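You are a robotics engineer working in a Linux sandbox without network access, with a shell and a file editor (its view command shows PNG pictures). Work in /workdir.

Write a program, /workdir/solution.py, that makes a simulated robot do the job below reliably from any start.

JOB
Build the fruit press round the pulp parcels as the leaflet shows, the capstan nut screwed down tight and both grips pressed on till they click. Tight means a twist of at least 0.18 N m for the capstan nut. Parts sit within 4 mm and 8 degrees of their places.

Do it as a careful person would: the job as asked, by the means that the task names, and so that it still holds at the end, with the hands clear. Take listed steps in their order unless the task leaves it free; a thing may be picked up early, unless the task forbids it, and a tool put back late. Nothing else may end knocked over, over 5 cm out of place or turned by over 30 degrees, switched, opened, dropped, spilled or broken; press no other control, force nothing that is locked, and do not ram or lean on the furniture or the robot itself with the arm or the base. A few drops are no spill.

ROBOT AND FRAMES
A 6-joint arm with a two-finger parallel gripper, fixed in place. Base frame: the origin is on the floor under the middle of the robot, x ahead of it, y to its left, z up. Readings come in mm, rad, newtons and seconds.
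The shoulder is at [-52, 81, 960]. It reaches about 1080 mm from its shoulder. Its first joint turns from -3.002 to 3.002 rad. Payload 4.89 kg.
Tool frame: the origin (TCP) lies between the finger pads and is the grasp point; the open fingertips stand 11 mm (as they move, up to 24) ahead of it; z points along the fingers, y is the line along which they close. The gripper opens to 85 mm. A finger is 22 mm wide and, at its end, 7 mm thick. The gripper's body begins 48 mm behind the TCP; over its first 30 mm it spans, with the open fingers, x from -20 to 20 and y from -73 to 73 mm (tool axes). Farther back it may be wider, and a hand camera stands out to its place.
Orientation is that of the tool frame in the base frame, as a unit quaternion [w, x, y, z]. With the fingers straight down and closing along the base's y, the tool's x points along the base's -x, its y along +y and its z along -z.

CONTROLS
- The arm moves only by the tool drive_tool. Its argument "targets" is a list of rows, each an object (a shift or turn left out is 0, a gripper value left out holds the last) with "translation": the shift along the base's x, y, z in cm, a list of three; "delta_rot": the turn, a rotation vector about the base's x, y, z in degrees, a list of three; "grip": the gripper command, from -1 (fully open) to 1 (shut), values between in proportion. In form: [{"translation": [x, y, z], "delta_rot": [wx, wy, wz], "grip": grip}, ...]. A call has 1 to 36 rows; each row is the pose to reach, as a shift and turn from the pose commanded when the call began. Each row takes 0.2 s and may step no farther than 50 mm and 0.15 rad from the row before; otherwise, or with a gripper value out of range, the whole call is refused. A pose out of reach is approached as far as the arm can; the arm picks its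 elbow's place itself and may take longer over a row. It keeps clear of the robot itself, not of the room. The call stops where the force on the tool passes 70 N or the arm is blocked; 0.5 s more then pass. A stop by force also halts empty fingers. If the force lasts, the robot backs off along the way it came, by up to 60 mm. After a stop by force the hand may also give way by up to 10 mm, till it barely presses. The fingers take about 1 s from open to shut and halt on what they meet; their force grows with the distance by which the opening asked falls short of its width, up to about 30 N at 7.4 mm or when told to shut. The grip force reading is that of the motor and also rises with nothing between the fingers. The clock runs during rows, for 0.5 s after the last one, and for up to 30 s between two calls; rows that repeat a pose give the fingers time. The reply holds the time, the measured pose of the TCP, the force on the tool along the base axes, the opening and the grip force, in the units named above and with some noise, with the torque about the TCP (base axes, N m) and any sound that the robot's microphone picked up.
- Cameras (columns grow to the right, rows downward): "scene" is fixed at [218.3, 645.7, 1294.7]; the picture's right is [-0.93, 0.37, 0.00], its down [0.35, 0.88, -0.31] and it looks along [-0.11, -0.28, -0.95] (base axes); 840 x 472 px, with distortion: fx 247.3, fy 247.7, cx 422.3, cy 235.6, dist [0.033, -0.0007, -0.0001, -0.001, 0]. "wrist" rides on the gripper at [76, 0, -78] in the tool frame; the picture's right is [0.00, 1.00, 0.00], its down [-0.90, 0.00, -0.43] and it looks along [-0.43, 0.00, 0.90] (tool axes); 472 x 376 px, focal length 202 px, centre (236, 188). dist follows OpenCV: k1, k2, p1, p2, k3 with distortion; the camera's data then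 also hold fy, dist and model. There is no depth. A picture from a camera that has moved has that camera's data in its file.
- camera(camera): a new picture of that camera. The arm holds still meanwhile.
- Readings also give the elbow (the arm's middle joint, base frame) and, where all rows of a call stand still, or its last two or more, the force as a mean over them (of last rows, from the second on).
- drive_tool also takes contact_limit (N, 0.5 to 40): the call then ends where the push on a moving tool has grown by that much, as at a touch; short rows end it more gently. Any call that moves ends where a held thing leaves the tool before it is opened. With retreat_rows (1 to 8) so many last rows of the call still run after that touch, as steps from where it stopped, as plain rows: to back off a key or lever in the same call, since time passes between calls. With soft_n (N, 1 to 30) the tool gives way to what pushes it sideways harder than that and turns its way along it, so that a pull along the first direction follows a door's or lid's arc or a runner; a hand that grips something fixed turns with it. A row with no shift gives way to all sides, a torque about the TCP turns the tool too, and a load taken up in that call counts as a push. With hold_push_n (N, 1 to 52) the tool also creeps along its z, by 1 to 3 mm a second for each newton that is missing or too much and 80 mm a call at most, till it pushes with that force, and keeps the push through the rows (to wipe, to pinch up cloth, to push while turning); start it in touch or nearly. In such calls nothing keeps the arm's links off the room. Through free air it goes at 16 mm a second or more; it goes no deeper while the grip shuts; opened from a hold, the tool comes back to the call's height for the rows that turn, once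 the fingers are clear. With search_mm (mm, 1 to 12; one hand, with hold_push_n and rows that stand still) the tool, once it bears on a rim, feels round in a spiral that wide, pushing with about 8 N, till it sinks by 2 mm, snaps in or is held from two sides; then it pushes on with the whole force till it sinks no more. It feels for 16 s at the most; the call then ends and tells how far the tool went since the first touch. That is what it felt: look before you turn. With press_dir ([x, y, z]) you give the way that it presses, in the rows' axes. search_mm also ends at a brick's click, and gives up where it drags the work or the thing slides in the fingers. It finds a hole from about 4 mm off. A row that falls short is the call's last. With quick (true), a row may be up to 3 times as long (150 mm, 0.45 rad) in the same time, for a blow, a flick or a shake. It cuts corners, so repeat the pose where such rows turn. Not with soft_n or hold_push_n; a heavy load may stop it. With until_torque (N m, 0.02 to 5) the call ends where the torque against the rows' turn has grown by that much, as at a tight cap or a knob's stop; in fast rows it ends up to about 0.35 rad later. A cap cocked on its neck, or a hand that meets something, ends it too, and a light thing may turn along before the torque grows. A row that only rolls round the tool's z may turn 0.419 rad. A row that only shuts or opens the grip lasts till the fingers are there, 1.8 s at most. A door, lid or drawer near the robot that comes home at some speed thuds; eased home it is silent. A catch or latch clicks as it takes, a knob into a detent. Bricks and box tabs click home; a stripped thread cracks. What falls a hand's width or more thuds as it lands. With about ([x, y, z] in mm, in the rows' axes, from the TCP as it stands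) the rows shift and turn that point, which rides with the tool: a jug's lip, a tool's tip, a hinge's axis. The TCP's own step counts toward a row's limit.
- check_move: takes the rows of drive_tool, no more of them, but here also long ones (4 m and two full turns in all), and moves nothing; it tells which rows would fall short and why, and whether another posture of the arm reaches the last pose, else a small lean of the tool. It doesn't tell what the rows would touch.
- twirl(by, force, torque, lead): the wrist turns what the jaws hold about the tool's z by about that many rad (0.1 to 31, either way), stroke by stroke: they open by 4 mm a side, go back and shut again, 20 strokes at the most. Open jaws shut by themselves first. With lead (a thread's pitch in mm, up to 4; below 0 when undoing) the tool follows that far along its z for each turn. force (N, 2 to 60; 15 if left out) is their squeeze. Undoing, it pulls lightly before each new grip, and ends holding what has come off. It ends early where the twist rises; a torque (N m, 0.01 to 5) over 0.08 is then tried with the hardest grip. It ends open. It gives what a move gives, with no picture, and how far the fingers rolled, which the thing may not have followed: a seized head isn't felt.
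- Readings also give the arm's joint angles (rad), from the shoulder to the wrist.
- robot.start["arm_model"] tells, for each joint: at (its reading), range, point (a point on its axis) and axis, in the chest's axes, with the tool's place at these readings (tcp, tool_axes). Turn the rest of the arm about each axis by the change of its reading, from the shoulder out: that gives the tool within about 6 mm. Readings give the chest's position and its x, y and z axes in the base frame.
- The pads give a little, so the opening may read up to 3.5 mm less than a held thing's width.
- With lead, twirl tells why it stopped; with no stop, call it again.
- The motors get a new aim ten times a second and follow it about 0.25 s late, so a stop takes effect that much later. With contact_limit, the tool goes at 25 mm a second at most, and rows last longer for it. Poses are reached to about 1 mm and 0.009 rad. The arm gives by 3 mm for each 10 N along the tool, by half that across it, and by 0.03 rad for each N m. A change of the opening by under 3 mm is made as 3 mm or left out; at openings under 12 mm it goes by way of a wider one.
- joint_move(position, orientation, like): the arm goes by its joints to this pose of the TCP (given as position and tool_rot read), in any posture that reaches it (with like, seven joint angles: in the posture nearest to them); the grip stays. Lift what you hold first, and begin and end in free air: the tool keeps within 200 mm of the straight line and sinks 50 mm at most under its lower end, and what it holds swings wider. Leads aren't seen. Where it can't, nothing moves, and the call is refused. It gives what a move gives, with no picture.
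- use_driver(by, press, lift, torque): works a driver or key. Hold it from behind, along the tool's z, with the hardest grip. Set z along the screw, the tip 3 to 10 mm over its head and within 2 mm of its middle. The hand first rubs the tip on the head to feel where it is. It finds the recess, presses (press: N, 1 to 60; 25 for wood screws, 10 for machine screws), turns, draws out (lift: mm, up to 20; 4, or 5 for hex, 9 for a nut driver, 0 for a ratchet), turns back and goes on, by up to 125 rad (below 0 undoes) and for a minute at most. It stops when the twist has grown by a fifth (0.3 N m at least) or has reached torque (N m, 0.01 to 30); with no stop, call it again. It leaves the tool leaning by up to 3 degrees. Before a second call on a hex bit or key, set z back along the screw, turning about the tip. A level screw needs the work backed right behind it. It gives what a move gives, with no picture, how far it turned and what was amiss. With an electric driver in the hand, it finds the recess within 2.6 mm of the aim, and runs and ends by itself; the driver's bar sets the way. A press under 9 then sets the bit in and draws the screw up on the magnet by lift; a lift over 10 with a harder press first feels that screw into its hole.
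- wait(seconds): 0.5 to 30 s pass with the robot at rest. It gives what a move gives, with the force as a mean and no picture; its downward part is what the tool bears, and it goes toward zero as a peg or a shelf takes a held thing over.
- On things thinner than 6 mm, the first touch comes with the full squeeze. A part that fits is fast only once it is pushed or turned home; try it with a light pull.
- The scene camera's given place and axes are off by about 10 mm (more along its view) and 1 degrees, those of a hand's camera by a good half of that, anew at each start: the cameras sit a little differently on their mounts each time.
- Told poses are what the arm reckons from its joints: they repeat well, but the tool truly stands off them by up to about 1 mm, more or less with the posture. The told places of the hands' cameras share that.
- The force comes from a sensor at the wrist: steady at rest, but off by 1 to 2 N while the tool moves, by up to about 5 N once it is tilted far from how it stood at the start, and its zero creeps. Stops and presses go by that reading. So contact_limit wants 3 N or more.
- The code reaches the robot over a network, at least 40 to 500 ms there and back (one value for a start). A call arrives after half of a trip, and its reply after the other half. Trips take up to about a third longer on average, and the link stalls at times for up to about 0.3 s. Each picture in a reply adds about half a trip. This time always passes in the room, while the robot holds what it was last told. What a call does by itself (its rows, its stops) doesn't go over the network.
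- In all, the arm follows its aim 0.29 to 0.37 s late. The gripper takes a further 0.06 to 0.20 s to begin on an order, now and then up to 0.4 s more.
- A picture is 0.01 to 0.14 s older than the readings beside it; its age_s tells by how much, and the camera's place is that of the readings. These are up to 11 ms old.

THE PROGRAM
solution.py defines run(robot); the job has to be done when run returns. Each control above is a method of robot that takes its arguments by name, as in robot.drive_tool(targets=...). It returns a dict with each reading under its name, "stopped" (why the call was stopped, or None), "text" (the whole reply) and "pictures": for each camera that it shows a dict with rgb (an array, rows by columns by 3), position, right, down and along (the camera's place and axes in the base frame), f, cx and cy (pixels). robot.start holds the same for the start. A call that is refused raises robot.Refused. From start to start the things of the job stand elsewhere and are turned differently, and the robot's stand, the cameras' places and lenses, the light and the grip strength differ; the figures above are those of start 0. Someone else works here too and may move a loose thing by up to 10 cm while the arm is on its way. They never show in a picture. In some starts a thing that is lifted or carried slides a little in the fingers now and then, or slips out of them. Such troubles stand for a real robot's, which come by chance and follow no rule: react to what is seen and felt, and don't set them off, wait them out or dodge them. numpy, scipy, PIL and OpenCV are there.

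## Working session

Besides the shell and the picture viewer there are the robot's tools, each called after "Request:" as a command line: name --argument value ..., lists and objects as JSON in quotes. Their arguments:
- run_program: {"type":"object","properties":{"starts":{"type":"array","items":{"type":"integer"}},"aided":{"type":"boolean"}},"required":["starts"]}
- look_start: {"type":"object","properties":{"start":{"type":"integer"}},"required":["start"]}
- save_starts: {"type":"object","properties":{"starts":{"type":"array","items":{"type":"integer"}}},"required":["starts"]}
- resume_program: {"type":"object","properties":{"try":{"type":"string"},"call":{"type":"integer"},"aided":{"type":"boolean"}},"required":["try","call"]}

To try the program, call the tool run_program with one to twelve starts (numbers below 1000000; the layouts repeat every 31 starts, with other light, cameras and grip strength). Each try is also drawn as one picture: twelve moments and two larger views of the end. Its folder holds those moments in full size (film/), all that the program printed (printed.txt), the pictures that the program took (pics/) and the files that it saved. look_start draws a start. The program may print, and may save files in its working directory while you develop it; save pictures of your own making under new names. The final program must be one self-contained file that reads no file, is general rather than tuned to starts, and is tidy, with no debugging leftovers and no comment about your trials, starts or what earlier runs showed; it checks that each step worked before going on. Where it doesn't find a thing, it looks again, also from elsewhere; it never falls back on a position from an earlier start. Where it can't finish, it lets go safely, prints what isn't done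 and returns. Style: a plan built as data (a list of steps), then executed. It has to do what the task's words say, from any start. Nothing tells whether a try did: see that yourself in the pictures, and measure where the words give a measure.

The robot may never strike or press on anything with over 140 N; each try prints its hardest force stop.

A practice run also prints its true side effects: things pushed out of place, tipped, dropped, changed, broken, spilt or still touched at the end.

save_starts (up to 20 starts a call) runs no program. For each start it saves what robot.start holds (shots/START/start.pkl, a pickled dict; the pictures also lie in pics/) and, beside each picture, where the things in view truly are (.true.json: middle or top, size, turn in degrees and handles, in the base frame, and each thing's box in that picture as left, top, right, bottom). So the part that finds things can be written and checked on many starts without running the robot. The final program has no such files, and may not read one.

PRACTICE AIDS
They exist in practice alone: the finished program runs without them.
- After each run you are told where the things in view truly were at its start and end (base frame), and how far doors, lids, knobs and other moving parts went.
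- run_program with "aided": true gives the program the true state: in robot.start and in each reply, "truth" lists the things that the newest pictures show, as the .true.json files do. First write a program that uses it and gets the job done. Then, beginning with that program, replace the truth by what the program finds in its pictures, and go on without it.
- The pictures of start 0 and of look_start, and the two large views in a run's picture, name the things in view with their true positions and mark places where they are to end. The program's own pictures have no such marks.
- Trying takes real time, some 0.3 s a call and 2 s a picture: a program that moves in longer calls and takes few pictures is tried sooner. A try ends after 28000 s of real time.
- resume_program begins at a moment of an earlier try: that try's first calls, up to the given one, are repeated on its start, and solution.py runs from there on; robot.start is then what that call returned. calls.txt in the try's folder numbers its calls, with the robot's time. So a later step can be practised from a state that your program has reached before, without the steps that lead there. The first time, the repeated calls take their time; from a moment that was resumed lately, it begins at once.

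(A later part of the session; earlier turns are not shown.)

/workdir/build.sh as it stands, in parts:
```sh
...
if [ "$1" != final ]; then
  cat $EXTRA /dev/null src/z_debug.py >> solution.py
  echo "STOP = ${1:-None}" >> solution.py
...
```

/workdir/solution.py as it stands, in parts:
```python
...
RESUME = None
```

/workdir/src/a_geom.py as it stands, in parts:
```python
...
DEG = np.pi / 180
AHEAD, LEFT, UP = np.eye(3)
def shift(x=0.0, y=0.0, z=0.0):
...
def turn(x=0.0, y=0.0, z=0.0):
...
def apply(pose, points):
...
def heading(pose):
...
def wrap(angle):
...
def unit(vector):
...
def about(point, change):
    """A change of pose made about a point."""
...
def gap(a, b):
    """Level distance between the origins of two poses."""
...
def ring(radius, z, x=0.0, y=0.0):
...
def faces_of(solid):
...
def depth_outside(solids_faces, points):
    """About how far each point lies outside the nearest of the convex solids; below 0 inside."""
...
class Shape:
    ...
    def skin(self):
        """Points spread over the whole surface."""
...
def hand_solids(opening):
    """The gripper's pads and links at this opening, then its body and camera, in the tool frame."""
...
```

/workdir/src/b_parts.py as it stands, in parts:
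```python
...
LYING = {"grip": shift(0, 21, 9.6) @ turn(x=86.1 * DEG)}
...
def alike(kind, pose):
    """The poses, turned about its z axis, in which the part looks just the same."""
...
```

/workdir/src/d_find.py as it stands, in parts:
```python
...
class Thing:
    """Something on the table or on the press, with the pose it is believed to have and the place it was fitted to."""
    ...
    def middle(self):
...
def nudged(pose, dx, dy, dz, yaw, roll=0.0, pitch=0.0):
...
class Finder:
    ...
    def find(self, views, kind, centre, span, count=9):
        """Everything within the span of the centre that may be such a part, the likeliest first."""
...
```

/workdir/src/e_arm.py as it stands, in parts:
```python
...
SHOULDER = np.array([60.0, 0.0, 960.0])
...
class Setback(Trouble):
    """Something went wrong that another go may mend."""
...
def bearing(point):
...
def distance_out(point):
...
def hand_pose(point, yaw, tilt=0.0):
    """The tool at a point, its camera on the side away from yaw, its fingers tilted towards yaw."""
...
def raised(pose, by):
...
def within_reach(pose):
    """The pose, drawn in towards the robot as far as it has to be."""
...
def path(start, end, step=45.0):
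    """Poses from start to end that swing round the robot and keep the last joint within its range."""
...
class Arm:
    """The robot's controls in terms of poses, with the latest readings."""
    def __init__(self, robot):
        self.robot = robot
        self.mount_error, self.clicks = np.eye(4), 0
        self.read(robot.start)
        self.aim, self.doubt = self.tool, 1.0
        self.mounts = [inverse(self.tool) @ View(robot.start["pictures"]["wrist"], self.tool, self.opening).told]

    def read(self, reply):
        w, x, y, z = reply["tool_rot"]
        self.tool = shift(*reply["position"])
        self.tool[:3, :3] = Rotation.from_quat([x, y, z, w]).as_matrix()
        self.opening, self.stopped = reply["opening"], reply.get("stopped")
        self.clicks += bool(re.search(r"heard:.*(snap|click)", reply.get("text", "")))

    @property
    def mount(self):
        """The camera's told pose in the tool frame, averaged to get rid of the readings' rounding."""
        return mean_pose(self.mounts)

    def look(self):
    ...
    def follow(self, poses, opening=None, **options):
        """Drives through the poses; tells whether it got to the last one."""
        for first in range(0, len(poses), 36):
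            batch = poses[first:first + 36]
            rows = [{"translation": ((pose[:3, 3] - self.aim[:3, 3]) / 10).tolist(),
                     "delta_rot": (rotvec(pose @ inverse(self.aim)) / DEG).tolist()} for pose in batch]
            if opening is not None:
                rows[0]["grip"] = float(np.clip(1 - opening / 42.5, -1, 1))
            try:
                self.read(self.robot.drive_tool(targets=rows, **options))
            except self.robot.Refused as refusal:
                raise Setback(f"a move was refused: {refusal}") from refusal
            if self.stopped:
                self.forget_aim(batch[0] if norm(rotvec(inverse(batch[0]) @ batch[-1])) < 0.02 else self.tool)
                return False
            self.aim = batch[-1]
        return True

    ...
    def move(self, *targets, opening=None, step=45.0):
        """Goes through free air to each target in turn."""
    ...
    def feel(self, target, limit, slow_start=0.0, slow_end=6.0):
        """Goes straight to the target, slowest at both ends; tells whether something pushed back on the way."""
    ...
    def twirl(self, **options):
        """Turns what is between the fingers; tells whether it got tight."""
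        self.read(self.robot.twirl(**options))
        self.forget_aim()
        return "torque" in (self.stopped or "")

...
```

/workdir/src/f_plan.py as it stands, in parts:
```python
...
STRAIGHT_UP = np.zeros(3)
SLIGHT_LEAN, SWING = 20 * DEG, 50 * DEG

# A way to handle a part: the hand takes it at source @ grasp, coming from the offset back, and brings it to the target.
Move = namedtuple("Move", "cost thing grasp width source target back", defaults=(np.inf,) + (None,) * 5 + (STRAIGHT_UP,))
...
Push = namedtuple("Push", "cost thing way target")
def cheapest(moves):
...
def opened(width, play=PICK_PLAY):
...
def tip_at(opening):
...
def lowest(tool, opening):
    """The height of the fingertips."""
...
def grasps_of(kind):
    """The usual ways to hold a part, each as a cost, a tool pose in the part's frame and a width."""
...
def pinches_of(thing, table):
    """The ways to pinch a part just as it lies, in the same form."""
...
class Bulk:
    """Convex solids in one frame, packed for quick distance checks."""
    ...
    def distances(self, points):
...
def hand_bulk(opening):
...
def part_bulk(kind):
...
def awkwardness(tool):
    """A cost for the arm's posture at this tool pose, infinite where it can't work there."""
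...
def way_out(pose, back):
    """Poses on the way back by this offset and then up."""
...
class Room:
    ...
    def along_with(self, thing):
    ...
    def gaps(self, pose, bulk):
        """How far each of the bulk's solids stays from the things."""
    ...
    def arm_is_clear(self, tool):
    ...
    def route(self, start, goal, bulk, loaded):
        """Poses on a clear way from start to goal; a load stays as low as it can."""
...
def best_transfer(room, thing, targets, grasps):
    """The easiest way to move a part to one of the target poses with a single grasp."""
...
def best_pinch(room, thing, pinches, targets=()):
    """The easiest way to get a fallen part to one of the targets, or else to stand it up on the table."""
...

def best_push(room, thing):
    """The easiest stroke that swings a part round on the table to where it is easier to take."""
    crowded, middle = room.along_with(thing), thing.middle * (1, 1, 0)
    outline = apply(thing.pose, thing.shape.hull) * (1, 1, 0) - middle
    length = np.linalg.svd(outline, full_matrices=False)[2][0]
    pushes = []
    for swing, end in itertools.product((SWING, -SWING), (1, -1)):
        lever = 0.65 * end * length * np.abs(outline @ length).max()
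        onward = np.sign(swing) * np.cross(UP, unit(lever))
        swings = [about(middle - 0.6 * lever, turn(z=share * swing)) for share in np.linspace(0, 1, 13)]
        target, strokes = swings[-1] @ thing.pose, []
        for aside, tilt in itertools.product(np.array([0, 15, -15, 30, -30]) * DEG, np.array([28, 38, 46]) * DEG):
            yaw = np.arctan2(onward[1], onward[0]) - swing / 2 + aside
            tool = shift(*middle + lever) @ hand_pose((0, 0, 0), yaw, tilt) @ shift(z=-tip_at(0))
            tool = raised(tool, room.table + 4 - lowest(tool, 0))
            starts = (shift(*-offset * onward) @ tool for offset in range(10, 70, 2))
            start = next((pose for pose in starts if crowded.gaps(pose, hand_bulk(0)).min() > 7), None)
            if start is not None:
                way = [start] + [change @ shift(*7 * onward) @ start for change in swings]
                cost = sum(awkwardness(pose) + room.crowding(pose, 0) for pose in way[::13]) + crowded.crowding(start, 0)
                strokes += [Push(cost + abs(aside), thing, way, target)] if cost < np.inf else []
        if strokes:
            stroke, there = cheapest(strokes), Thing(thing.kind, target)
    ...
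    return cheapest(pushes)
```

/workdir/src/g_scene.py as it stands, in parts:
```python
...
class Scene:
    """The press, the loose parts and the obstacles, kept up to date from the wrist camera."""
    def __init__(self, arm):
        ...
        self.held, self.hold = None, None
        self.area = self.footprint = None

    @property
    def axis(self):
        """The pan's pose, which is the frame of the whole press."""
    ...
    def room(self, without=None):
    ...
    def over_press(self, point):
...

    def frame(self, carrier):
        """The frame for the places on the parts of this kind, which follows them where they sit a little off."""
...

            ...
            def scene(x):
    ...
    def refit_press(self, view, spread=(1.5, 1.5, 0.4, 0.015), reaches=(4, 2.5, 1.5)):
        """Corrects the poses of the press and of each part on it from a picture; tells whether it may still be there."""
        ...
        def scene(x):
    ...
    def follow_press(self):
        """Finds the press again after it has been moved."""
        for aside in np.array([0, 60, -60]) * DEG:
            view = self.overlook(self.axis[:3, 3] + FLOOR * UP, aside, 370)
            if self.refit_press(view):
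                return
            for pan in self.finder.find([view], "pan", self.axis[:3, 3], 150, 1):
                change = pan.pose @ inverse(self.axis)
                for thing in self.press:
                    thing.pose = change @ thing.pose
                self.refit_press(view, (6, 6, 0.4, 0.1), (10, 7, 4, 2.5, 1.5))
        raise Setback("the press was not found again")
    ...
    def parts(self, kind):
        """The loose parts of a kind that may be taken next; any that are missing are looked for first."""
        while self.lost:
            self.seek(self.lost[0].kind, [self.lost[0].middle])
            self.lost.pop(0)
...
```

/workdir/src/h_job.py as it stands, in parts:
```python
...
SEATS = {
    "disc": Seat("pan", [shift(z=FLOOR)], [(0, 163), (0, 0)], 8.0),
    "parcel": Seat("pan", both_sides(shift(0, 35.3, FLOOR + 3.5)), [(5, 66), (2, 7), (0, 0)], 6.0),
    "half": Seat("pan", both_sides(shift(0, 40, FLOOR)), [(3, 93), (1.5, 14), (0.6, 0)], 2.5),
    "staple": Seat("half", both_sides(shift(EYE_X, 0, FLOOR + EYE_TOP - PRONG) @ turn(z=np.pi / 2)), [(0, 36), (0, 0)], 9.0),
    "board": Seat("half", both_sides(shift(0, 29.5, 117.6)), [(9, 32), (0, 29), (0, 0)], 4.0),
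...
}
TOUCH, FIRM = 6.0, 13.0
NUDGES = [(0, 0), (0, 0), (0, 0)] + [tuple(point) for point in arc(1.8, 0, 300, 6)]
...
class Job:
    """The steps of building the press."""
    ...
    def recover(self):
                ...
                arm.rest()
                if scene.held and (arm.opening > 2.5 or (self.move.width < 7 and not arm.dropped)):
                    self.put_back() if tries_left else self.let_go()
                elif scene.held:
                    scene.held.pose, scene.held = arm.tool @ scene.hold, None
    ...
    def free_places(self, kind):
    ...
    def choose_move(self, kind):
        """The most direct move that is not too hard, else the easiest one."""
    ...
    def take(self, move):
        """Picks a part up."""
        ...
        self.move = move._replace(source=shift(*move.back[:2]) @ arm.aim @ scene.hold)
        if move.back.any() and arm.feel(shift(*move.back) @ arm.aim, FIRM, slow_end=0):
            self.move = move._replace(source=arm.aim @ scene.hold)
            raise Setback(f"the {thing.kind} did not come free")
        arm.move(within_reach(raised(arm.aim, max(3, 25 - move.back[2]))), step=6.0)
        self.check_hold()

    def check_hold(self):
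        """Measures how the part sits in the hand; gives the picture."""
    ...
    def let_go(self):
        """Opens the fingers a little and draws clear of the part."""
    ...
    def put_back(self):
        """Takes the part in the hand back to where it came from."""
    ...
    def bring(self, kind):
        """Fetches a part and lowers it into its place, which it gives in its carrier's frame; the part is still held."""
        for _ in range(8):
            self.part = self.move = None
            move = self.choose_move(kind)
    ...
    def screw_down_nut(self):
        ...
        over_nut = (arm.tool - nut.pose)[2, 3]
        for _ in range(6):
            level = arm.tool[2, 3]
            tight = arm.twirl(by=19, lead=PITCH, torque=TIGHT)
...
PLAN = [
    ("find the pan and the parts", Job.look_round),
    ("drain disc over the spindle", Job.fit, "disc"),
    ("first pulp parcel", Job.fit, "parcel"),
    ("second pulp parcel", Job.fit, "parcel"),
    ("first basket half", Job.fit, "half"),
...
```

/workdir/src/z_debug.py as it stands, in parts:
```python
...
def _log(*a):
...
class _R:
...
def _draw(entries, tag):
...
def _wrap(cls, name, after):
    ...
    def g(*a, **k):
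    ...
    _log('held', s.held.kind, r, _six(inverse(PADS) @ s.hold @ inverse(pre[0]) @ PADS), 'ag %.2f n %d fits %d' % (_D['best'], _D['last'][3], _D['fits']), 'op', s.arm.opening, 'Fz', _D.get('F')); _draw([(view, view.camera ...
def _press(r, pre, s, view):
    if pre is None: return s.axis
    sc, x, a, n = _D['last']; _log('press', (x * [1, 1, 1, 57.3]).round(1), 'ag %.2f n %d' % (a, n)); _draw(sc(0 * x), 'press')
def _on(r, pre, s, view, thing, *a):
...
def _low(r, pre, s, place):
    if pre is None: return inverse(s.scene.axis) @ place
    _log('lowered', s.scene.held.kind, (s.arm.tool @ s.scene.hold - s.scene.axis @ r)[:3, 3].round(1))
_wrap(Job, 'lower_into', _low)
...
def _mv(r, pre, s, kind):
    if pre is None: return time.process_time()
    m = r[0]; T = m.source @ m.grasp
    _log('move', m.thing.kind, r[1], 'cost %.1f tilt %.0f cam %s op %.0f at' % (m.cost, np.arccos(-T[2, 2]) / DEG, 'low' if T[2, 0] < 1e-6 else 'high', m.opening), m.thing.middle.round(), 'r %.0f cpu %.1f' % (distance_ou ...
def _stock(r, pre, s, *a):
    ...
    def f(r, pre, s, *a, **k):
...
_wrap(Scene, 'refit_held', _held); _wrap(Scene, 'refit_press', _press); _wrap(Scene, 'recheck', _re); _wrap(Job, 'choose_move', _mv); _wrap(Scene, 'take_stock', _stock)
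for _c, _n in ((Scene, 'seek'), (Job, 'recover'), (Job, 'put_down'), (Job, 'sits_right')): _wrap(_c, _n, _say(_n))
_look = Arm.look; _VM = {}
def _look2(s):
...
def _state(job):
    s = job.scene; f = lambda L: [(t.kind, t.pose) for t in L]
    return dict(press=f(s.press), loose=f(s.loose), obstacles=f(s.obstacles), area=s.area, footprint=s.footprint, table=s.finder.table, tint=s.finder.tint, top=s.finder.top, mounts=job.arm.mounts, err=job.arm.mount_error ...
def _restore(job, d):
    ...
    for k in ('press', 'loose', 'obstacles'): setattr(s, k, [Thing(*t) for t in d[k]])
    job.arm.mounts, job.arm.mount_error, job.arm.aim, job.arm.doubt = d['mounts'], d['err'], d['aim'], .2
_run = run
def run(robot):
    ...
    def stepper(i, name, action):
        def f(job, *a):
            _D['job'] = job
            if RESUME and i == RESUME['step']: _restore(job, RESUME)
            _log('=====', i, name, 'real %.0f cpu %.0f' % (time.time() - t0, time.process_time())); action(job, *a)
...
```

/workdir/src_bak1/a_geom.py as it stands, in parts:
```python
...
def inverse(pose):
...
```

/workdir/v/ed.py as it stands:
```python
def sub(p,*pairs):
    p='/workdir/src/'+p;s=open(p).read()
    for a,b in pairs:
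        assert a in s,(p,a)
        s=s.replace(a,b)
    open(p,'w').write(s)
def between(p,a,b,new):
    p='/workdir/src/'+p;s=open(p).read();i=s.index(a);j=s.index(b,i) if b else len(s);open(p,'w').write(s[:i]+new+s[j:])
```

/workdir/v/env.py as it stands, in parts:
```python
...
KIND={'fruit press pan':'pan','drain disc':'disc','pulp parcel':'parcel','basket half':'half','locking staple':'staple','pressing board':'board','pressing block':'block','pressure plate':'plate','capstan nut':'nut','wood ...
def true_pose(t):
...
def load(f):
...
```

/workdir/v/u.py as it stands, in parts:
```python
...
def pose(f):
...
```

```bash
cd /workdir && python3 - <<'E'
import sys; sys.path.insert(0,'v')
from ed import *
sub('e_arm.py',
('''        self.mount_error, self.clicks = np.eye(4), 0
        self.read(robot.start)
        self.aim, self.doubt = self.tool, 1.0
''','''        self.mount_error, self.clicks, self.dropped = np.eye(4), 0, False
        self.read(robot.start)
        self.aim, self.doubt, self.asked_opening = self.tool, 1.0, self.opening
'''),
('''reply.get("text", "")))
''','''reply.get("text", "")))
        self.dropped |= "left the tool" in (self.stopped or "")

    @property
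    def gripping(self):
        return self.opening > self.asked_opening + 2.5
'''),
('''                rows[0]["grip"] = float(np.clip(1 - opening / 42.5, -1, 1))
''','''                rows[0]["grip"], self.asked_opening = float(np.clip(1 - opening / 42.5, -1, 1)), opening
'''),
('''        self.read(self.robot.twirl(**options))
''','''        self.read(self.robot.twirl(**options))
        self.asked_opening = self.opening
'''))
sub('g_scene.py',
('''        self.area = self.footprint = None
''','''        self.area = self.footprint = None
        self.press_astray = False
'''),
('''    def frame(self, carrier):''','''    def add_to_press(self, thing, place):
        thing.place = place
        self.loose.remove(thing)
        self.press.append(thing)

    def frame(self, carrier):'''),
('''            if self.refit_press(view):
                return
            for pan in self.finder.find([view], "pan", self.axis[:3, 3], 150, 1):
                change = pan.pose @ inverse(self.axis)
''','''            if self.refit_press(view):
                self.press_astray = False
                return
            for pan in self.finder.find([view], "pan", self.axis[:3, 3], 150, 1):
                turned = wrap(4 * (heading(pan.pose) - heading(self.axis))) / 4
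                change = nudged(self.axis, *(pan.pose - self.axis)[:2, 3], 0, turned) @ inverse(self.axis)
'''),
('''        while self.lost:
''','''        if self.press_astray:
            self.follow_press()
        while self.lost:
'''))
sub('h_job.py',
('''        if move.back.any() and arm.feel(shift(*move.back) @ arm.aim, FIRM, slow_end=0):
            self.move = move._replace(source=arm.aim @ scene.hold)
            raise Setback(f"the {thing.kind} did not come free")
        arm.move(within_reach(raised(arm.aim, max(3, 25 - move.back[2]))), step=6.0)
        self.check_hold()
''','''        for offset in (move.back, max(0, 25 - move.back[2]) * UP):
            if offset.any() and arm.feel(within_reach(shift(*offset) @ arm.aim), PULL, slow_end=0):
                self.move = move._replace(source=arm.aim @ scene.hold)
                raise Setback(f"the {thing.kind} did not come up with the hand")
        self.check_hold()
'''),
('TOUCH, FIRM = 6.0, 13.0','TOUCH, FIRM, PULL = 6.0, 13.0, 18.0'),
('if scene.held and (arm.opening > 2.5 or','if scene.held and (arm.gripping or'),
('''                    self.put_back() if tries_left else self.let_go()
''','''                    (self.put_back if tries_left else self.let_go)()
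'''),
('        for _ in range(8):\n            self.part','        for _ in range(6):\n            self.part'))
sub('z_debug.py',
('def _press(r, pre, s, view):','def _press(r, pre, s, view, *a):'),
('''_log('press', (x * [1, 1, 1, 57.3]).round(1), 'ag %.2f n %d' % (a, n))''','''_log('press', (x[:4] * [1, 1, 1, 57.3]).round(1), 'ag %.2f n %d' % (a, n), 'own', (np.abs(np.r_[0, 0, 0, x[4:]].reshape(-1, 3)).max(0) * [1, 1, 57.3]).round(1))'''),
('''s.scene.axis @ r)[:3, 3].round(1))''','''s.scene.frame(SEATS[s.scene.held.kind].carrier) @ r)[:3, 3].round(1))'''),
('''    m = r[0]; T = m.source @ m.grasp
    _log('move', m.thing.kind, r[1], 'cost %.1f tilt %.0f cam %s op %.0f at' % (m.cost, np.arccos(-T[2, 2]) / DEG, 'low' if T[2, 0] < 1e-6 else 'high', m.opening), m.thing.middle.round(),''',
'''    m = r; T = m.way[0] if isinstance(m, Push) else m.source @ m.grasp
    more = 'PUSH' if isinstance(m, Push) else 'w %.0f back %s -> %s tilt %.0f lean %.0f' % (m.width, m.back.round(), 'press' if s.scene.over_press(m.target[:3, 3]) else m.target[:3, 3].round(), np.arccos(-(m.target @ m.grasp)[2, 2]) / DEG, Thing(m.thing.kind, m.target).lean / DEG)
    _log('move', m.thing.kind, 'lean %.0f cost %.1f tilt %.0f cam %s' % (m.thing.lean / DEG, m.cost, np.arccos(-T[2, 2]) / DEG, 'low' if T[2, 0] < 1e-6 else 'high'), more, 'at', m.thing.middle.round(),'''),
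('''_look = Arm.look''','''def _ff(r, pre, s, views, kind, *a):
    if pre is None: return time.process_time()
    _log('fallen', kind, 'score %.2f lean %.0f bottom %.1f at' % (r.score, r.lean / DEG, r.bottom - s.table), r.middle.round(), 'up', r.pose[2, :3].round(1), 'cpu %.0f' % (time.process_time() - pre[0]))
    if r.score: _draw([(v, v.camera, r.shape, r.pose, ()) for v in views], 'fallen')
_wrap(Finder, 'find_fallen', _ff)
_look = Arm.look'''),
('''f = lambda L: [(t.kind, t.pose) for t in L]
    return dict(''','''f = lambda L: [(t.kind, t.pose) for t in L]
    return dict(places=[t.place for t in s.press], '''),
('''    job.arm.mounts, job''','''    for t, p in zip(s.press, d.get('places', ())): t.place = p
    job.arm.mounts, job'''),
('''if RESUME and i == RESUME['step']: _restore(job, RESUME)''','''if RESUME and i == RESUME['step'] and not job.scene.press: _restore(job, RESUME)'''),
("((Scene, 'seek'), (Job, 'recover'),","((Scene, 'seek'), (Scene, 'follow_press'), (Job, 'put_back'), (Job, 'recover'),"))
E
cat > v/t11.py <<'E'
from env import *
# dry run of the planner on true layouts, incl. route check
class FakeArm: pass
def job_of(s):
    tr=json.load(open(f'../shots/{s}/pics/000_scene.true.json'))['things'];TH=[Thing(*true_pose(t)) for t in tr if t['name'] in KIND]
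    for t in TH:
        if t.kind=='grip': t.pose=shift(*apply(t.pose,[0,0,21])[:2],740)@turn(z=heading(t.pose))@LYING['grip']
    pan=TH[0];st=[t for t in TH if t.kind=='staple']
    if not any(t.kind=='holder' for t in TH): H=st[0].pose.copy();H[:3,3]=(st[0].pose+st[1].pose)[:3,3]/2-[0,0,4];TH.append(Thing('holder',H))
    j=Job.__new__(Job);j.failed=[];sc=j.scene=Scene(None);sc.press=[pan];sc.loose=[t for t in TH if t.kind not in('pan','holder')];sc.obstacles=[t for t in TH if t.kind=='holder']
    sc.footprint=faces_of(np.vstack([apply(t.pose,t.shape.corners)[:,:2] for t in TH if t.kind!='pan']+[apply(pan.pose,ring(85,0))[:,:2]]));sc.area=faces_of(np.array([t.middle[:2] for t in TH]+[SHOULDER[:2]]))
    return j
tl=lambda T:'%+d'%round(np.degrees(np.arccos(-T[2,2]))*(1 if T[2,0]<=1e-6 else -1))
if __name__=='__main__':
  for s in map(int,sys.argv[1:]):
    j=job_of(s);sc=j.scene;o='';t0=time.time()
    for _,act,*a in PLAN[1:-1]:
        kind=a[0] if a else 'nut' if act is Job.screw_down_nut else 'grip'
        if not any(t.kind==kind for t in sc.loose): o+=kind+' ABSENT|';continue
        for k in range(6):
            try: m=j.choose_move(kind)
            except Trouble: o+=f'{kind} FAIL|';m=None;break
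            t=m.thing
            if isinstance(m,Push): o+=f'(PUSH r{distance_out(t.middle):.0f} c{m.cost:.0f})';t.pose=m.target;continue
            fin=sc.over_press(m.target[:3,3]);A,B=m.source@m.grasp,m.target@m.grasp
            bulk=Bulk(hand_solids(m.width)+[apply(inverse(m.grasp),t.shape.corners)]);up=SEATS[kind].stations[0][1]+8 if fin else 25
            way=sc.room(t).route(raised(A,25),raised(B,up),bulk,True);lv=[apply(P,bulk.corners)[:,2].min()-740 for P in way]
            t.pose=m.target
            if fin:
                o+=f'{kind[:2]}{tl(A)} c{m.cost:.0f} lo{np.mean(np.array(lv)<50)*100:.0f}%|';sc.add_to_press(t,np.eye(4) if kind=='nut' else inverse(sc.frame(SEATS[kind].carrier))@m.target);break
            o+=f'(via {t.kind[:2]}{tl(A)} w{m.width:.0f} c{m.cost:.0f})'
        if m is None: break
    print(s,o,round(time.time()-t0),flush=True)
E
cd v; export OMP_NUM_THREADS=1; (timeout 560 python3 t11.py 0 1 2 3 4 5 6 7 8 9 10 11 12 13 14 15 > o1 2>&1 &) ; timeout 560 python3 t11.py 16 17 18 19 20 21 22 23 24 25 26 27 28 29 30 > o2 2>&1; sleep 10; cat o1 o2
```

```text
0 di+46 c4 lo20%|pa+14 c5 lo29%|pa+14 c6 lo0%|ha+38 c4 lo57%|ha+38 c4 lo58%|st+14 c2 lo45%|st+14 c2 lo62%|bo+38 c9 lo12%|bo+38 c10 lo28%|bl+14 c5 lo50%|(via gr+46 w23 c24)(via gr+0 w23 c17)(via gr+0 w23 c16)(via gr+0 w23 c16)(via gr+0 w23 c16)(via gr+0 w23 c16)pl+0 c0 lo38%|nu+0 c0 lo58%|gr+0 c2 lo45%|gr+0 c2 lo28%| 119
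1 di+46 c4 lo14%|pa+14 c5 lo10%|pa+14 c5 lo42%|ha+38 c3 lo50%|ha+38 c6 lo68%|st+14 c2 lo4%|st+14 c3 lo29%|bo+38 c9 lo36%|bo+38 c10 lo48%|bl+14 c5 lo53%|bl+14 c5 lo8%|pl+0 c0 lo47%|nu+0 c0 lo59%|gr+0 c2 lo62%|gr+0 c2 lo24%| 11
2 di+46 c4 lo23%|pa+14 c5 lo31%|pa+38 c8 lo13%|ha+38 c3 lo25%|ha+38 c4 lo55%|st+14 c3 lo50%|st+0 c3 lo37%|bo+38 c9 lo30%|bo+38 c10 lo18%|bl+14 c5 lo47%|bl+14 c5 lo7%|pl+14 c2 lo53%|nu+0 c0 lo59%|gr+0 c2 lo15%|gr+0 c2 lo56%| 10
16 di+46 c4 lo33%|pa+14 c5 lo21%|pa+28 c6 lo56%|ha+38 c4 lo14%|ha+38 c4 lo31%|st+14 c2 lo7%|st+14 c3 lo44%|bo+38 c9 lo50%|bo+38 c10 lo3%|bl+14 c5 lo9%|bl+14 c5 lo33%|pl+0 c0 lo55%|nu+0 c0 lo19%|gr+0 c2 lo62%|gr+0 c3 lo0%| 12
17 di+46 c4 lo8%|pa+14 c5 lo43%|pa+14 c5 lo32%|ha+38 c3 lo55%|ha+38 c4 lo65%|st+14 c2 lo4%|st+14 c2 lo69%|bo+38 c9 lo25%|bo+38 c10 lo44%|bl+14 c5 lo0%|bl+14 c6 lo22%|pl+0 c0 lo35%|(via nu+14 w29 c11)nu+0 c0 lo44%|gr+0 c2 lo63%|gr+0 c2 lo56%| 13
18 di+46 c4 lo14%|pa+14 c5 lo6%|pa+28 c6 lo38%|ha+38 c3 lo38%|ha+38 c4 lo47%|st+14 c3 lo3%|st+0 c3 lo42%|bo+38 c9 lo38%|bo+38 c9 lo67%|bl+14 c6 lo12%|bl+14 c7 lo19%|pl+0 c0 lo41%|nu+0 c0 lo52%|gr+0 c2 lo61%|gr-14 c2 lo43%| 10
19 di+46 c3 lo15%|pa+14 c5 lo31%|pa+14 c5 lo31%|ha+38 c3 lo60%|ha+38 c4 lo39%|st+14 c2 lo0%|st+14 c2 lo67%|bo+38 c9 lo9%|bo-38 c10 lo9%|bl+14 c5 lo8%|bl+46 c9 lo0%|pl+0 c0 lo47%|nu+0 c0 lo38%|gr+0 c2 lo11%|gr-28 c2 lo46%| 12
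20 di+46 c4 lo23%|pa+28 c5 lo9%|(PUSH r949 c17)pa-14 c6 lo59%|ha+38 c3 lo47%|ha+38 c4 lo50%|st+14 c2 lo0%|st+14 c2 lo16%|bo+38 c8 lo44%|bo+38 c9 lo31%|bl+14 c6 lo9%|bl+14 c6 lo43%|pl+14 c1 lo44%|nu+0 c0 lo61%|gr-28 c2 lo59%|gr+28 c2 lo32%| 11
21 di+46 c4 lo29%|pa+14 c5 lo0%|(PUSH r970 c39)(PUSH r987 c40)(via ha+0 w10 c18)(via ha+0 w10 c16)(via ha+0 w10 c16)(via ha+0 w10 c16)ha+28 c2 lo26%|ha+38 c4 lo33%|st+14 c3 lo78%|st+0 c3 lo58%|bo+38 c9 lo25%|bo+38 c10 lo52%|bl+14 c5 lo44%|bl+14 c5 lo24%|pl+0 c0 lo8%|nu+0 c0 lo18%|gr+0 c2 lo47%|gr+0 c2 lo60%| 24
22 di+46 c4 lo29%|pa+28 c5 lo25%|pa+28 c5 lo50%|ha+38 c3 lo47%|ha+38 c10 lo57%|st+14 c2 lo0%|st+14 c2 lo64%|bo+38 c8 lo53%|bo+38 c9 lo0%|bl+14 c5 lo21%|bl+14 c5 lo50%|pl+14 c1 lo38%|nu+0 c0 lo33%|gr-28 c2 lo48%|gr+0 c2 lo50%| 9
23 di+46 c4 lo31%|pa+28 c5 lo30%|pa-14 c6 lo11%|ha+38 c3 lo50%|ha+38 c3 lo54%|st+14 c2 lo0%|st+14 c2 lo68%|bo+38 c8 lo6%|bo+38 c9 lo22%|bl+14 c5 lo7%|bl+14 c6 lo31%|pl+0 c0 lo44%|nu+0 c0 lo44%|gr-28 c3 lo42%|gr+0 c2 lo30%| 10
24 di+46 c4 lo13%|pa+14 c5 lo19%|pa+14 c6 lo18%|ha+38 c3 lo5%|(via ha+28 w10 c11)ha+38 c4 lo41%|st+14 c2 lo4%|st+14 c2 lo72%|bo+38 c9 lo31%|bo+38 c11 lo29%|bl+14 c5 lo0%|bl+28 c7 lo31%|pl+0 c1 lo53%|nu+0 c1 lo44%|gr+0 c2 lo56%|gr+0 c2 lo33%| 10
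25 di+46 c4 lo14%|pa+14 c5 lo23%|pa+28 c7 lo38%|ha+38 c4 lo52%|ha+38 c4 lo62%|st+14 c2 lo4%|st+14 c3 lo32%|bo+38 c9 lo22%|bo+38 c10 lo25%|bl+14 c5 lo25%|bl+14 c5 lo52%|pl+28 c2 lo45%|nu+0 c0 lo0%|gr+28 c2 lo45%|gr+0 c2 lo62%| 10
26 di+46 c4 lo21%|pa+14 c5 lo25%|pa+14 c6 lo59%|ha+38 c4 lo44%|ha+38 c4 lo65%|st+14 c2 lo3%|st+0 c3 lo50%|bo+38 c9 lo23%|bo+38 c10 lo23%|bl+14 c5 lo23%|bl+14 c5 lo7%|pl+0 c0 lo44%|nu+0 c0 lo57%|gr+0 c2 lo24%|gr+0 c2 lo21%| 11
27 di+46 c4 lo7%|pa+14 c5 lo23%|pa+14 c5 lo18%|ha+38 c4 lo6%|ha+38 c4 lo61%|st+14 c2 lo4%|st+14 c3 lo29%|bo+38 c9 lo29%|bo+38 c10 lo10%|bl+14 c5 lo40%|bl+14 c5 lo27%|pl+14 c2 lo47%|nu+0 c0 lo64%|gr+0 c2 lo56%|gr+0 c2 lo12%| 11
28 di+46 c4 lo31%|pa+28 c5 lo23%|pa-14 c7 lo47%|ha+38 c3 lo57%|ha+38 c5 lo58%|st+14 c2 lo0%|st+14 c2 lo62%|bo+38 c8 lo43%|bo+38 c10 lo38%|bl+14 c6 lo0%|bl-14 c7 lo12%|pl+38 c2 lo41%|nu+0 c0 lo57%|gr+28 c2 lo15%|gr+0 c2 lo50%| 9
29 di+46 c4 lo21%|pa+14 c5 lo21%|pa+14 c6 lo47%|ha+38 c3 lo39%|ha+38 c4 lo42%|st+14 c2 lo8%|st+14 c2 lo23%|bo+38 c9 lo44%|bo+38 c9 lo36%|bl+14 c5 lo39%|bl-14 c6 lo19%|pl+0 c0 lo44%|nu+0 c0 lo62%|gr+0 c2 lo17%|gr+0 c2 lo67%| 11
30 di+46 c4 lo14%|pa+14 c5 lo0%|pa-28 c6 lo47%|ha+38 c3 lo5%|ha+38 c4 lo65%|st+14 c2 lo7%|st+14 c3 lo15%|bo+38 c9 lo10%|bo+38 c10 lo18%|bl+14 c5 lo0%|bl+14 c5 lo0%|pl+0 c0 lo47%|nu+0 c0 lo46%|gr+0 c2 lo60%|gr+28 c2 lo70%| 11
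```

```bash
cd /workdir/v; pkill -f t11.py; cat > t12.py <<'E'
from t11 import *
s,kind=int(sys.argv[1]),sys.argv[2];j=job_of(s);sc=j.scene
for _,act,*a in PLAN[1:-1]:
    k=a[0] if a else 'nut' if act is Job.screw_down_nut else 'grip'
    if k==kind: break
    t=[t for t in sc.loose if t.kind==k][0];P=j.free_places(k)[0];t.pose=P;sc.add_to_press(t,inverse(sc.frame(SEATS[k].carrier))@P)
for t in [t for t in sc.loose if t.kind==kind]:
    R=sc.room(t);print(kind,t.middle.round(),'r',distance_out(t.middle).round(),'rel',(wrap(heading(t.pose)-bearing(t.middle))/DEG).round(),'from axis',gap(t.pose,sc.axis).round(),'near',[(o.kind,gap(o.pose,t.pose).round()) for o in sc.loose if 0<gap(o.pose,t.pose)<170])
    L=[(tl(P@g),round(g[0,3]),round(awkwardness(P@g),1),R.arm_is_clear(P@g),float(min(R.gaps(Q,hand_bulk(round(opened(w)))).min() for Q in way_out(P@g,STRAIGHT_UP)).round(1))) for c,g,w in grasps_of(kind) for P in alike(kind,t.pose) if awkwardness(P@g)<99]
    print(len(L),sorted(L,key=lambda e:-e[4]-50*e[3])[:12])
    for n,f in(('transfer',lambda:best_transfer(R,t,None,grasps_of(kind))),('pinch',lambda:best_pinch(R,t,pinches_of(t,740))),('push',lambda:best_push(R,t))):
        t0=time.time();m=f();print(n,round(m.cost,1),'%.1fs'%(time.time()-t0))
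E
export OMP_NUM_THREADS=1; timeout 250 python3 t12.py 0 block & timeout 250 python3 t12.py 21 parcel > o2; wait; cat o2
```

```text
block [644. 633. 752.] r 861.0 rel -78.0 from axis 144.0 near []
122 [('+28', -37, np.float64(2.2), True, -0.3), ('-28', 37, np.float64(2.0), True, -0.3), ('+28', -32, np.float64(2.0), True, -2.1), ('-28', 32, np.float64(1.9), True, -2.1), ('+14', -34, np.float64(0.7), True, -3.5), ('-14', 34, np.float64(0.5), True, -3.5), ('+0', 30, np.float64(0.2), True, -3.7), ('+0', -30, np.float64(0.2), True, -3.7), ('+0', 25, np.float64(0.2), True, -4.2), ('+0', -25, np.float64(0.2), True, -4.2), ('+14', -29, np.float64(0.7), True, -4.5), ('-14', 29, np.float64(0.5), True, -4.5)]
transfer inf 0.2s
pinch inf 1.0s
push inf 16.5s
block [755.  83. 752.] r 700.0 rel -82.0 from axis 459.0 near [('nut', np.float64(160.0))]
154 [('+0', 0, np.float64(0.2), True, 948.2), ('+0', -12, np.float64(0.2), True, 948.2), ('+0', -25, np.float64(0.2), True, 948.2), ('+0', -30, np.float64(0.2), True, 948.2), ('+14', -4, np.float64(0.6), True, 948.2), ('+14', 8, np.float64(0.6), True, 948.2), ('+14', -16, np.float64(0.6), True, 948.2), ('+14', 21, np.float64(0.6), True, 948.2), ('+14', -29, np.float64(0.6), True, 948.2), ('+14', 26, np.float64(0.6), True, 948.2), ('+14', -34, np.float64(0.6), True, 948.2), ('-14', 16, np.float64(0.5), True, 948.2)]
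transfer 0.3 0.0s
pinch 3.9 0.5s
push 1.4 1.2s
parcel [301. 774. 769.] r 811.0 rel -85.0 from axis 182.0 near [('parcel', np.float64(162.0))]
154 [('-14', -22, np.float64(0.4), True, 954.1), ('-14', -25, np.float64(0.4), True, 954.1), ('-28', -15, np.float64(0.7), True, 954.1), ('-38', -3, np.float64(0.8), True, 954.1), ('-14', -29, np.float64(0.5), True, 72.5), ('-14', -26, np.float64(0.5), True, 69.6), ('-14', -14, np.float64(0.5), True, 56.1), ('+0', -27, np.float64(0.2), True, 50.2), ('+0', -24, np.float64(0.2), True, 50.0), ('+0', -12, np.float64(0.2), True, 49.7), ('-14', -10, np.float64(0.5), True, 49.2), ('-28', -24, np.float64(0.7), True, 48.5)]
transfer 0.3 0.0s
pinch 2.7 0.8s
push 1.5 2.9s
parcel [323. 934. 769.] r 970.0 rel 104.0 from axis 300.0 near [('parcel', np.float64(162.0))]
0 []
transfer inf 0.0s
pinch inf 0.1s
push inf 2.3s
```

```bash
cd /workdir && python3 - <<'E'
import sys; sys.path.insert(0,'v')
from ed import *
between('f_plan.py','def best_push(',None,'''def easiest_stroke(room, thing, point, onward, changes):
    """The easiest way to push a part at this point and in this direction through these changes of its pose."""
    crowded, strokes = room.along_with(thing), []
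    for aside, tilt in itertools.product(np.array([0, 20, -20, 40, -40]) * DEG, np.array([0, 20, 33, 46]) * DEG):
        yaw = np.arctan2(onward[1], onward[0]) - heading(changes[-1]) / 2 + aside
        tool = hand_pose(point, yaw, tilt) @ shift(z=-tip_at(0))
        tool = raised(tool, room.table + 4 - lowest(tool, 0))
        starts = (shift(*-offset * onward) @ tool for offset in range(10, 130, 3) if awkwardness(tool) < np.inf)
        start = next((pose for pose in starts if depth_to(thing, pose) > 7), None)
        if start is not None:
            way = [start] + [change @ shift(*7 * onward) @ start for change in changes]
            strokes.append(Push(awkwardness(start) + awkwardness(way[-1]) + 2 * abs(aside), thing, way, changes[-1] @ thing.pose))
    for stroke in sorted((stroke for stroke in strokes if stroke.cost < np.inf), key=lambda stroke: stroke.cost):
        crowding = crowded.crowding(stroke.way[0], 0) + sum(room.crowding(pose, 0) for pose in stroke.way[7::6])
        if crowding < np.inf:
            return stroke._replace(cost=stroke.cost + crowding)
    return Move()


def depth_to(thing, tool):
    """How far the shut hand stays from a part."""
    return hand_bulk(0).distances(apply(inverse(tool) @ thing.pose, thing.shape.skin[::3])).min()


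def best_push(room, thing):
    """The easiest stroke that slides a part, or swings it round, to where it is easier to take."""
    middle, shares = thing.middle * (1, 1, 0), np.linspace(0, 1, 13)
    outline = apply(thing.pose, thing.shape.hull) * (1, 1, 0) - middle
    length = np.linalg.svd(outline, full_matrices=False)[2][0]
    strokes, pushes = [], []
    for lever in np.outer((0.65, -0.65), length * np.abs(outline @ length).max()):
        strokes.append((middle, unit(lever), [shift(*share * SLIDE * unit(lever)) for share in shares]))
        strokes += [(middle + lever, np.sign(swing) * np.cross(UP, unit(lever)),
                     [about(middle - 0.6 * lever, turn(z=share * swing)) for share in shares]) for swing in SWINGS]
    for point, onward, changes in strokes:
        stroke = easiest_stroke(room, thing, point, onward, changes)
        if stroke.thing and depth_outside([room.footprint], apply(stroke.target, thing.shape.middle)[None, :2])[0] < 25:
            there = Thing(thing.kind, stroke.target)
            squeeze = max(0, 8 - min(room.gaps(change @ thing.pose, part_bulk(thing.kind)).min() for change in changes[4::4]))
            taking = (best_transfer(room, there, None, grasps_of(thing.kind)) if thing.lean < SLIGHT_LEAN
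                      else best_pinch(room, there, pinches_of(there, room.table)))
            pushes.append(stroke._replace(cost=stroke.cost + squeeze + min(25, taking.cost)))
    return cheapest(pushes)
''')
sub('f_plan.py',('SLIGHT_LEAN, SWING = 20 * DEG, 50 * DEG\n','SLIGHT_LEAN = 20 * DEG\nSLIDE, SWINGS = 55.0, np.array([40, -40, 70, -70]) * DEG\n'))
s=open('src/f_plan.py').read()
i=s.index('def depth_to('); j=s.index('def best_push(')
d=s[i:j]; s=s[:i]+s[j:]; s=s.replace('def easiest_stroke(',d+'def easiest_stroke(').replace('depth_to','distance_from')
open('src/f_plan.py','w').write(s)
E
cd v; export OMP_NUM_THREADS=1; timeout 250 python3 t11.py 0 3 20 & timeout 250 python3 t11.py 21 4 5 6 7 8 > o2; wait; cat o2
```

```text
0 di+46 c4 lo20%|pa+14 c5 lo29%|pa+14 c6 lo0%|ha+38 c4 lo57%|ha+38 c4 lo58%|st+14 c2 lo45%|st+14 c2 lo62%|bo+38 c9 lo12%|bo+38 c10 lo28%|bl+14 c5 lo50%|(PUSH r861 c18)bl+14 c6 lo0%|pl+0 c0 lo38%|nu+0 c0 lo58%|gr+0 c2 lo52%|(via gr+46 w23 c13)gr+0 c2 lo61%| 20
3 di+46 c4 lo29%|pa+14 c5 lo18%|(via ha+28 w10 c20)(via ha+0 w10 c16)(via ha+0 w10 c16)(via ha+0 w10 c16)(via ha+0 w10 c16)(via ha+0 w10 c16)ha+28 c2 lo33%|ha+38 c4 lo47%|st+14 c2 lo3%|st+0 c3 lo30%|bo+38 c9 lo7%|bo+38 c10 lo23%|bl+14 c5 lo9%|(PUSH r933 c41)(via pl+0 w32 c19)(via nu+0 w29 c17)(via nu+0 w29 c16)(via nu+0 w29 c16)(via nu+0 w29 c16)pl+0 c0 lo38%|nu+0 c0 lo29%|gr+0 c2 lo55%|gr+0 c2 lo68%| 40
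20 di+46 c4 lo23%|pa+28 c5 lo9%|(PUSH r949 c17)pa+14 c5 lo56%|ha+38 c3 lo47%|ha+38 c4 lo50%|st+14 c2 lo0%|st+14 c2 lo16%|bo+38 c8 lo44%|bo+38 c9 lo31%|bl+14 c6 lo9%|bl+14 c6 lo43%|pl+14 c1 lo44%|nu+0 c0 lo61%|gr-28 c2 lo59%|gr+28 c2 lo32%| 11
21 di+46 c4 lo29%|pa+14 c5 lo0%|(via ha+0 w10 c18)(PUSH r970 c39)(PUSH r984 c40)(PUSH r998 c40)(via ha+0 w10 c16)(via ha+0 w10 c16)ha+28 c3 lo36%|ha+38 c4 lo33%|st+14 c3 lo78%|st+0 c3 lo58%|bo+38 c9 lo25%|bo+38 c10 lo52%|bl+14 c5 lo44%|bl+14 c5 lo24%|pl+0 c0 lo8%|nu+0 c0 lo18%|gr+0 c2 lo47%|gr+0 c2 lo60%| 26
4 di+46 c4 lo8%|pa+14 c5 lo33%|pa-14 c5 lo9%|ha+38 c4 lo50%|ha+38 c4 lo59%|st+14 c2 lo0%|st+14 c2 lo36%|bo-38 c10 lo8%|bo+38 c10 lo23%|bl+14 c5 lo15%|bl+14 c5 lo50%|pl+14 c2 lo37%|nu+0 c0 lo38%|gr+0 c2 lo29%|gr+0 c2 lo40%| 13
5 di+46 c4 lo23%|pa+28 c5 lo23%|(via ha+28 w10 c19)(via ha+0 w10 c16)(via ha+0 w10 c16)(via ha+0 w10 c16)(via ha+0 w10 c16)(via ha+0 w10 c16)ha+28 c2 lo20%|ha+28 c4 lo21%|st+14 c2 lo0%|st+14 c2 lo65%|bo+38 c9 lo47%|bo-38 c11 lo7%|bl+14 c6 lo65%|bl+14 c6 lo19%|pl+14 c1 lo50%|nu+0 c0 lo60%|gr+28 c2 lo45%|gr+0 c2 lo38%| 24
6 di+46 c4 lo14%|pa+14 c5 lo31%|pa+14 c6 lo18%|ha+38 c4 lo57%|ha+38 c5 lo50%|st+14 c2 lo4%|st+14 c3 lo48%|bo+38 c9 lo18%|bo+38 c10 lo45%|bl+14 c5 lo47%|bl+14 c5 lo7%|pl+0 c0 lo47%|nu+0 c0 lo61%|gr+0 c2 lo11%|gr+0 c2 lo61%| 11
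7 di+46 c4 lo7%|pa+14 c5 lo17%|(via pa+14 w41 c12)pa+14 c5 lo30%|ha+38 c3 lo20%|ha+38 c3 lo44%|st+14 c2 lo85%|st+14 c2 lo58%|bo+38 c9 lo20%|bo+38 c9 lo22%|bl+14 c5 lo27%|bl+14 c5 lo33%|pl+0 c0 lo56%|nu+0 c0 lo54%|gr+0 c2 lo35%|gr+0 c2 lo12%| 12
8 di+46 c4 lo13%|pa+14 c5 lo32%|pa+14 c5 lo32%|ha+38 c3 lo50%|(via ha+46 w10 c14)ha+38 c4 lo45%|st+14 c2 lo8%|st+14 c2 lo54%|bo+38 c9 lo33%|bo+38 c10 lo0%|bl+14 c5 lo0%|bl+14 c5 lo47%|pl+28 c2 lo55%|nu+0 c0 lo18%|gr+0 c2 lo25%|(via gr+14 w23 c11)gr+0 c2 lo42%| 16
```

```bash
cd /workdir/v; cat > t13.py <<'E'
from t11 import *
s,kind=int(sys.argv[1]),sys.argv[2];j=job_of(s);sc=j.scene
for _,act,*a in PLAN[1:-1]:
    k=a[0] if a else 'nut' if act is Job.screw_down_nut else 'grip'
    t=min([t for t in sc.loose if t.kind==k],key=lambda t:distance_out(t.middle));P=j.free_places(k)[0];t.pose=P;sc.add_to_press(t,inverse(sc.frame(SEATS[k].carrier))@P)
    if k==kind: break
t=[t for t in sc.loose if t.kind==kind][0]
R=sc.room(t);print(s,kind,t.middle.round(),'r',distance_out(t.middle).round(),'rel',(wrap(heading(t.pose)-bearing(t.middle))/DEG).round(),'from axis',gap(t.pose,sc.axis).round(),'near',[(o.kind,gap(o.pose,t.pose).round()) for o in sc.loose if 0<gap(o.pose,t.pose)<200])
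P0=t.pose
for d in range(-80,81,20):
    t.pose=about(t.middle,turn(z=d*DEG))@P0;print(d,round(best_transfer(R,t,None,grasps_of(kind)).cost,1),end='; ');t.pose=P0
print()
middle,shares=t.middle*(1,1,0),np.linspace(0,1,13);outline=apply(t.pose,t.shape.hull)*(1,1,0)-middle;length=np.linalg.svd(outline,full_matrices=False)[2][0]
for lever in np.outer((0.65,-0.65),length*np.abs(outline@length).max()):
    for swing in SWINGS:
        on=np.sign(swing)*np.cross(UP,unit(lever));ch=[about(middle-0.6*lever,turn(z=sh*swing)) for sh in shares]
        m=easiest_stroke(R,t,middle+lever,on,ch);there=Thing(kind,ch[-1]@t.pose)
        print('end r %.0f swing %.0f outward %.1f cost %.1f foot %.0f then r %.0f take %.1f'%(distance_out(middle+lever),swing/DEG,on@unit(middle-SHOULDER*(1,1,0)),m.cost,depth_outside([R.footprint],there.middle[None,:2])[0],distance_out(there.middle),best_transfer(R,there,None,grasps_of(kind)).cost))
E
export OMP_NUM_THREADS=1; (python3 t13.py 21 parcel;python3 t13.py 3 parcel) & (python3 t13.py 5 parcel;python3 t13.py 3 block) > o2; wait; cat o2
```

```text
21 parcel [323. 934. 769.] r 970.0 rel 104.0 from axis 300.0 near []
-80 2.2; -60 4.8; -40 inf; -20 inf; 0 inf; 20 3.5; 40 1.8; 60 1.4; 80 1.6; 
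end r 979 swing 40 outward 1.0 cost inf foot -7 then r 982 take 2.3
end r 979 swing -40 outward -1.0 cost inf foot -34 then r 957 take inf
end r 979 swing 70 outward 1.0 cost inf foot -1 then r 986 take 1.2
end r 979 swing -70 outward -1.0 cost inf foot -40 then r 949 take 1.5
end r 963 swing 40 outward -1.0 cost inf foot -34 then r 959 take 1.8
end r 963 swing -40 outward 1.0 cost inf foot -7 then r 984 take inf
end r 963 swing 70 outward -1.0 cost inf foot -40 then r 955 take 1.1
end r 963 swing -70 outward 1.0 cost inf foot -1 then r 992 take inf
3 parcel [1078. -340.  769.] r 1073.0 rel 151.0 from axis 416.0 near [('half', np.float64(185.0))]
-80 inf; -60 inf; -40 inf; -20 inf; 0 inf; 20 4.3; 40 5.7; 60 inf; 80 inf; 
end r 1103 swing 40 outward 0.5 cost inf foot -28 then r 1075 take 4.6
end r 1103 swing -40 outward -0.5 cost inf foot -52 then r 1063 take inf
end r 1103 swing 70 outward 0.5 cost inf foot -25 then r 1071 take inf
end r 1103 swing -70 outward -0.5 cost inf foot -60 then r 1053 take inf
end r 1044 swing 40 outward -0.5 cost inf foot -45 then r 1071 take 5.5
end r 1044 swing -40 outward 0.5 cost inf foot -24 then r 1084 take inf
end r 1044 swing 70 outward -0.5 cost inf foot -36 then r 1076 take inf
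end r 1044 swing -70 outward 0.5 cost inf foot -15 then r 1094 take inf
5 parcel [1045. -265.  769.] r 1020.0 rel 106.0 from axis 419.0 near [('half', np.float64(132.0))]
-80 inf; -60 inf; -40 inf; -20 inf; 0 inf; 20 inf; 40 3.6; 60 inf; 80 2.2; 
end r 1030 swing 40 outward 1.0 cost inf foot -7 then r 1031 take 4.6
end r 1030 swing -40 outward -1.0 cost inf foot -34 then r 1006 take inf
end r 1030 swing 70 outward 1.0 cost inf foot -1 then r 1035 take inf
end r 1030 swing -70 outward -1.0 cost inf foot -40 then r 998 take inf
end r 1011 swing 40 outward -1.0 cost inf foot -34 then r 1009 take 4.5
end r 1011 swing -40 outward 1.0 cost inf foot -7 then r 1034 take inf
end r 1011 swing 70 outward -1.0 cost inf foot -40 then r 1006 take 1.6
end r 1011 swing -70 outward 1.0 cost inf foot -1 then r 1042 take inf
3 block [ 756. -622.  752.] r 933.0 rel -78.0 from axis 168.0 near [('plate', np.float64(189.0))]
-80 0.9; -60 2.2; -40 2.3; -20 inf; 0 inf; 20 inf; 40 4.8; 60 inf; 80 inf; 
end r 940 swing 40 outward 1.0 cost inf foot -19 then r 944 take inf
end r 940 swing -40 outward -1.0 cost inf foot -40 then r 921 take 4.2
end r 940 swing 70 outward 1.0 cost inf foot -17 then r 948 take inf
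end r 940 swing -70 outward -1.0 cost inf foot -48 then r 915 take 2.3
end r 928 swing 40 outward -1.0 cost inf foot -37 then r 923 take 4.2
end r 928 swing -40 outward 1.0 cost inf foot -16 then r 946 take 2.4
end r 928 swing 70 outward -1.0 cost inf foot -39 then r 920 take inf
end r 928 swing -70 outward 1.0 cost inf foot -8 then r 952 take 1.5
```

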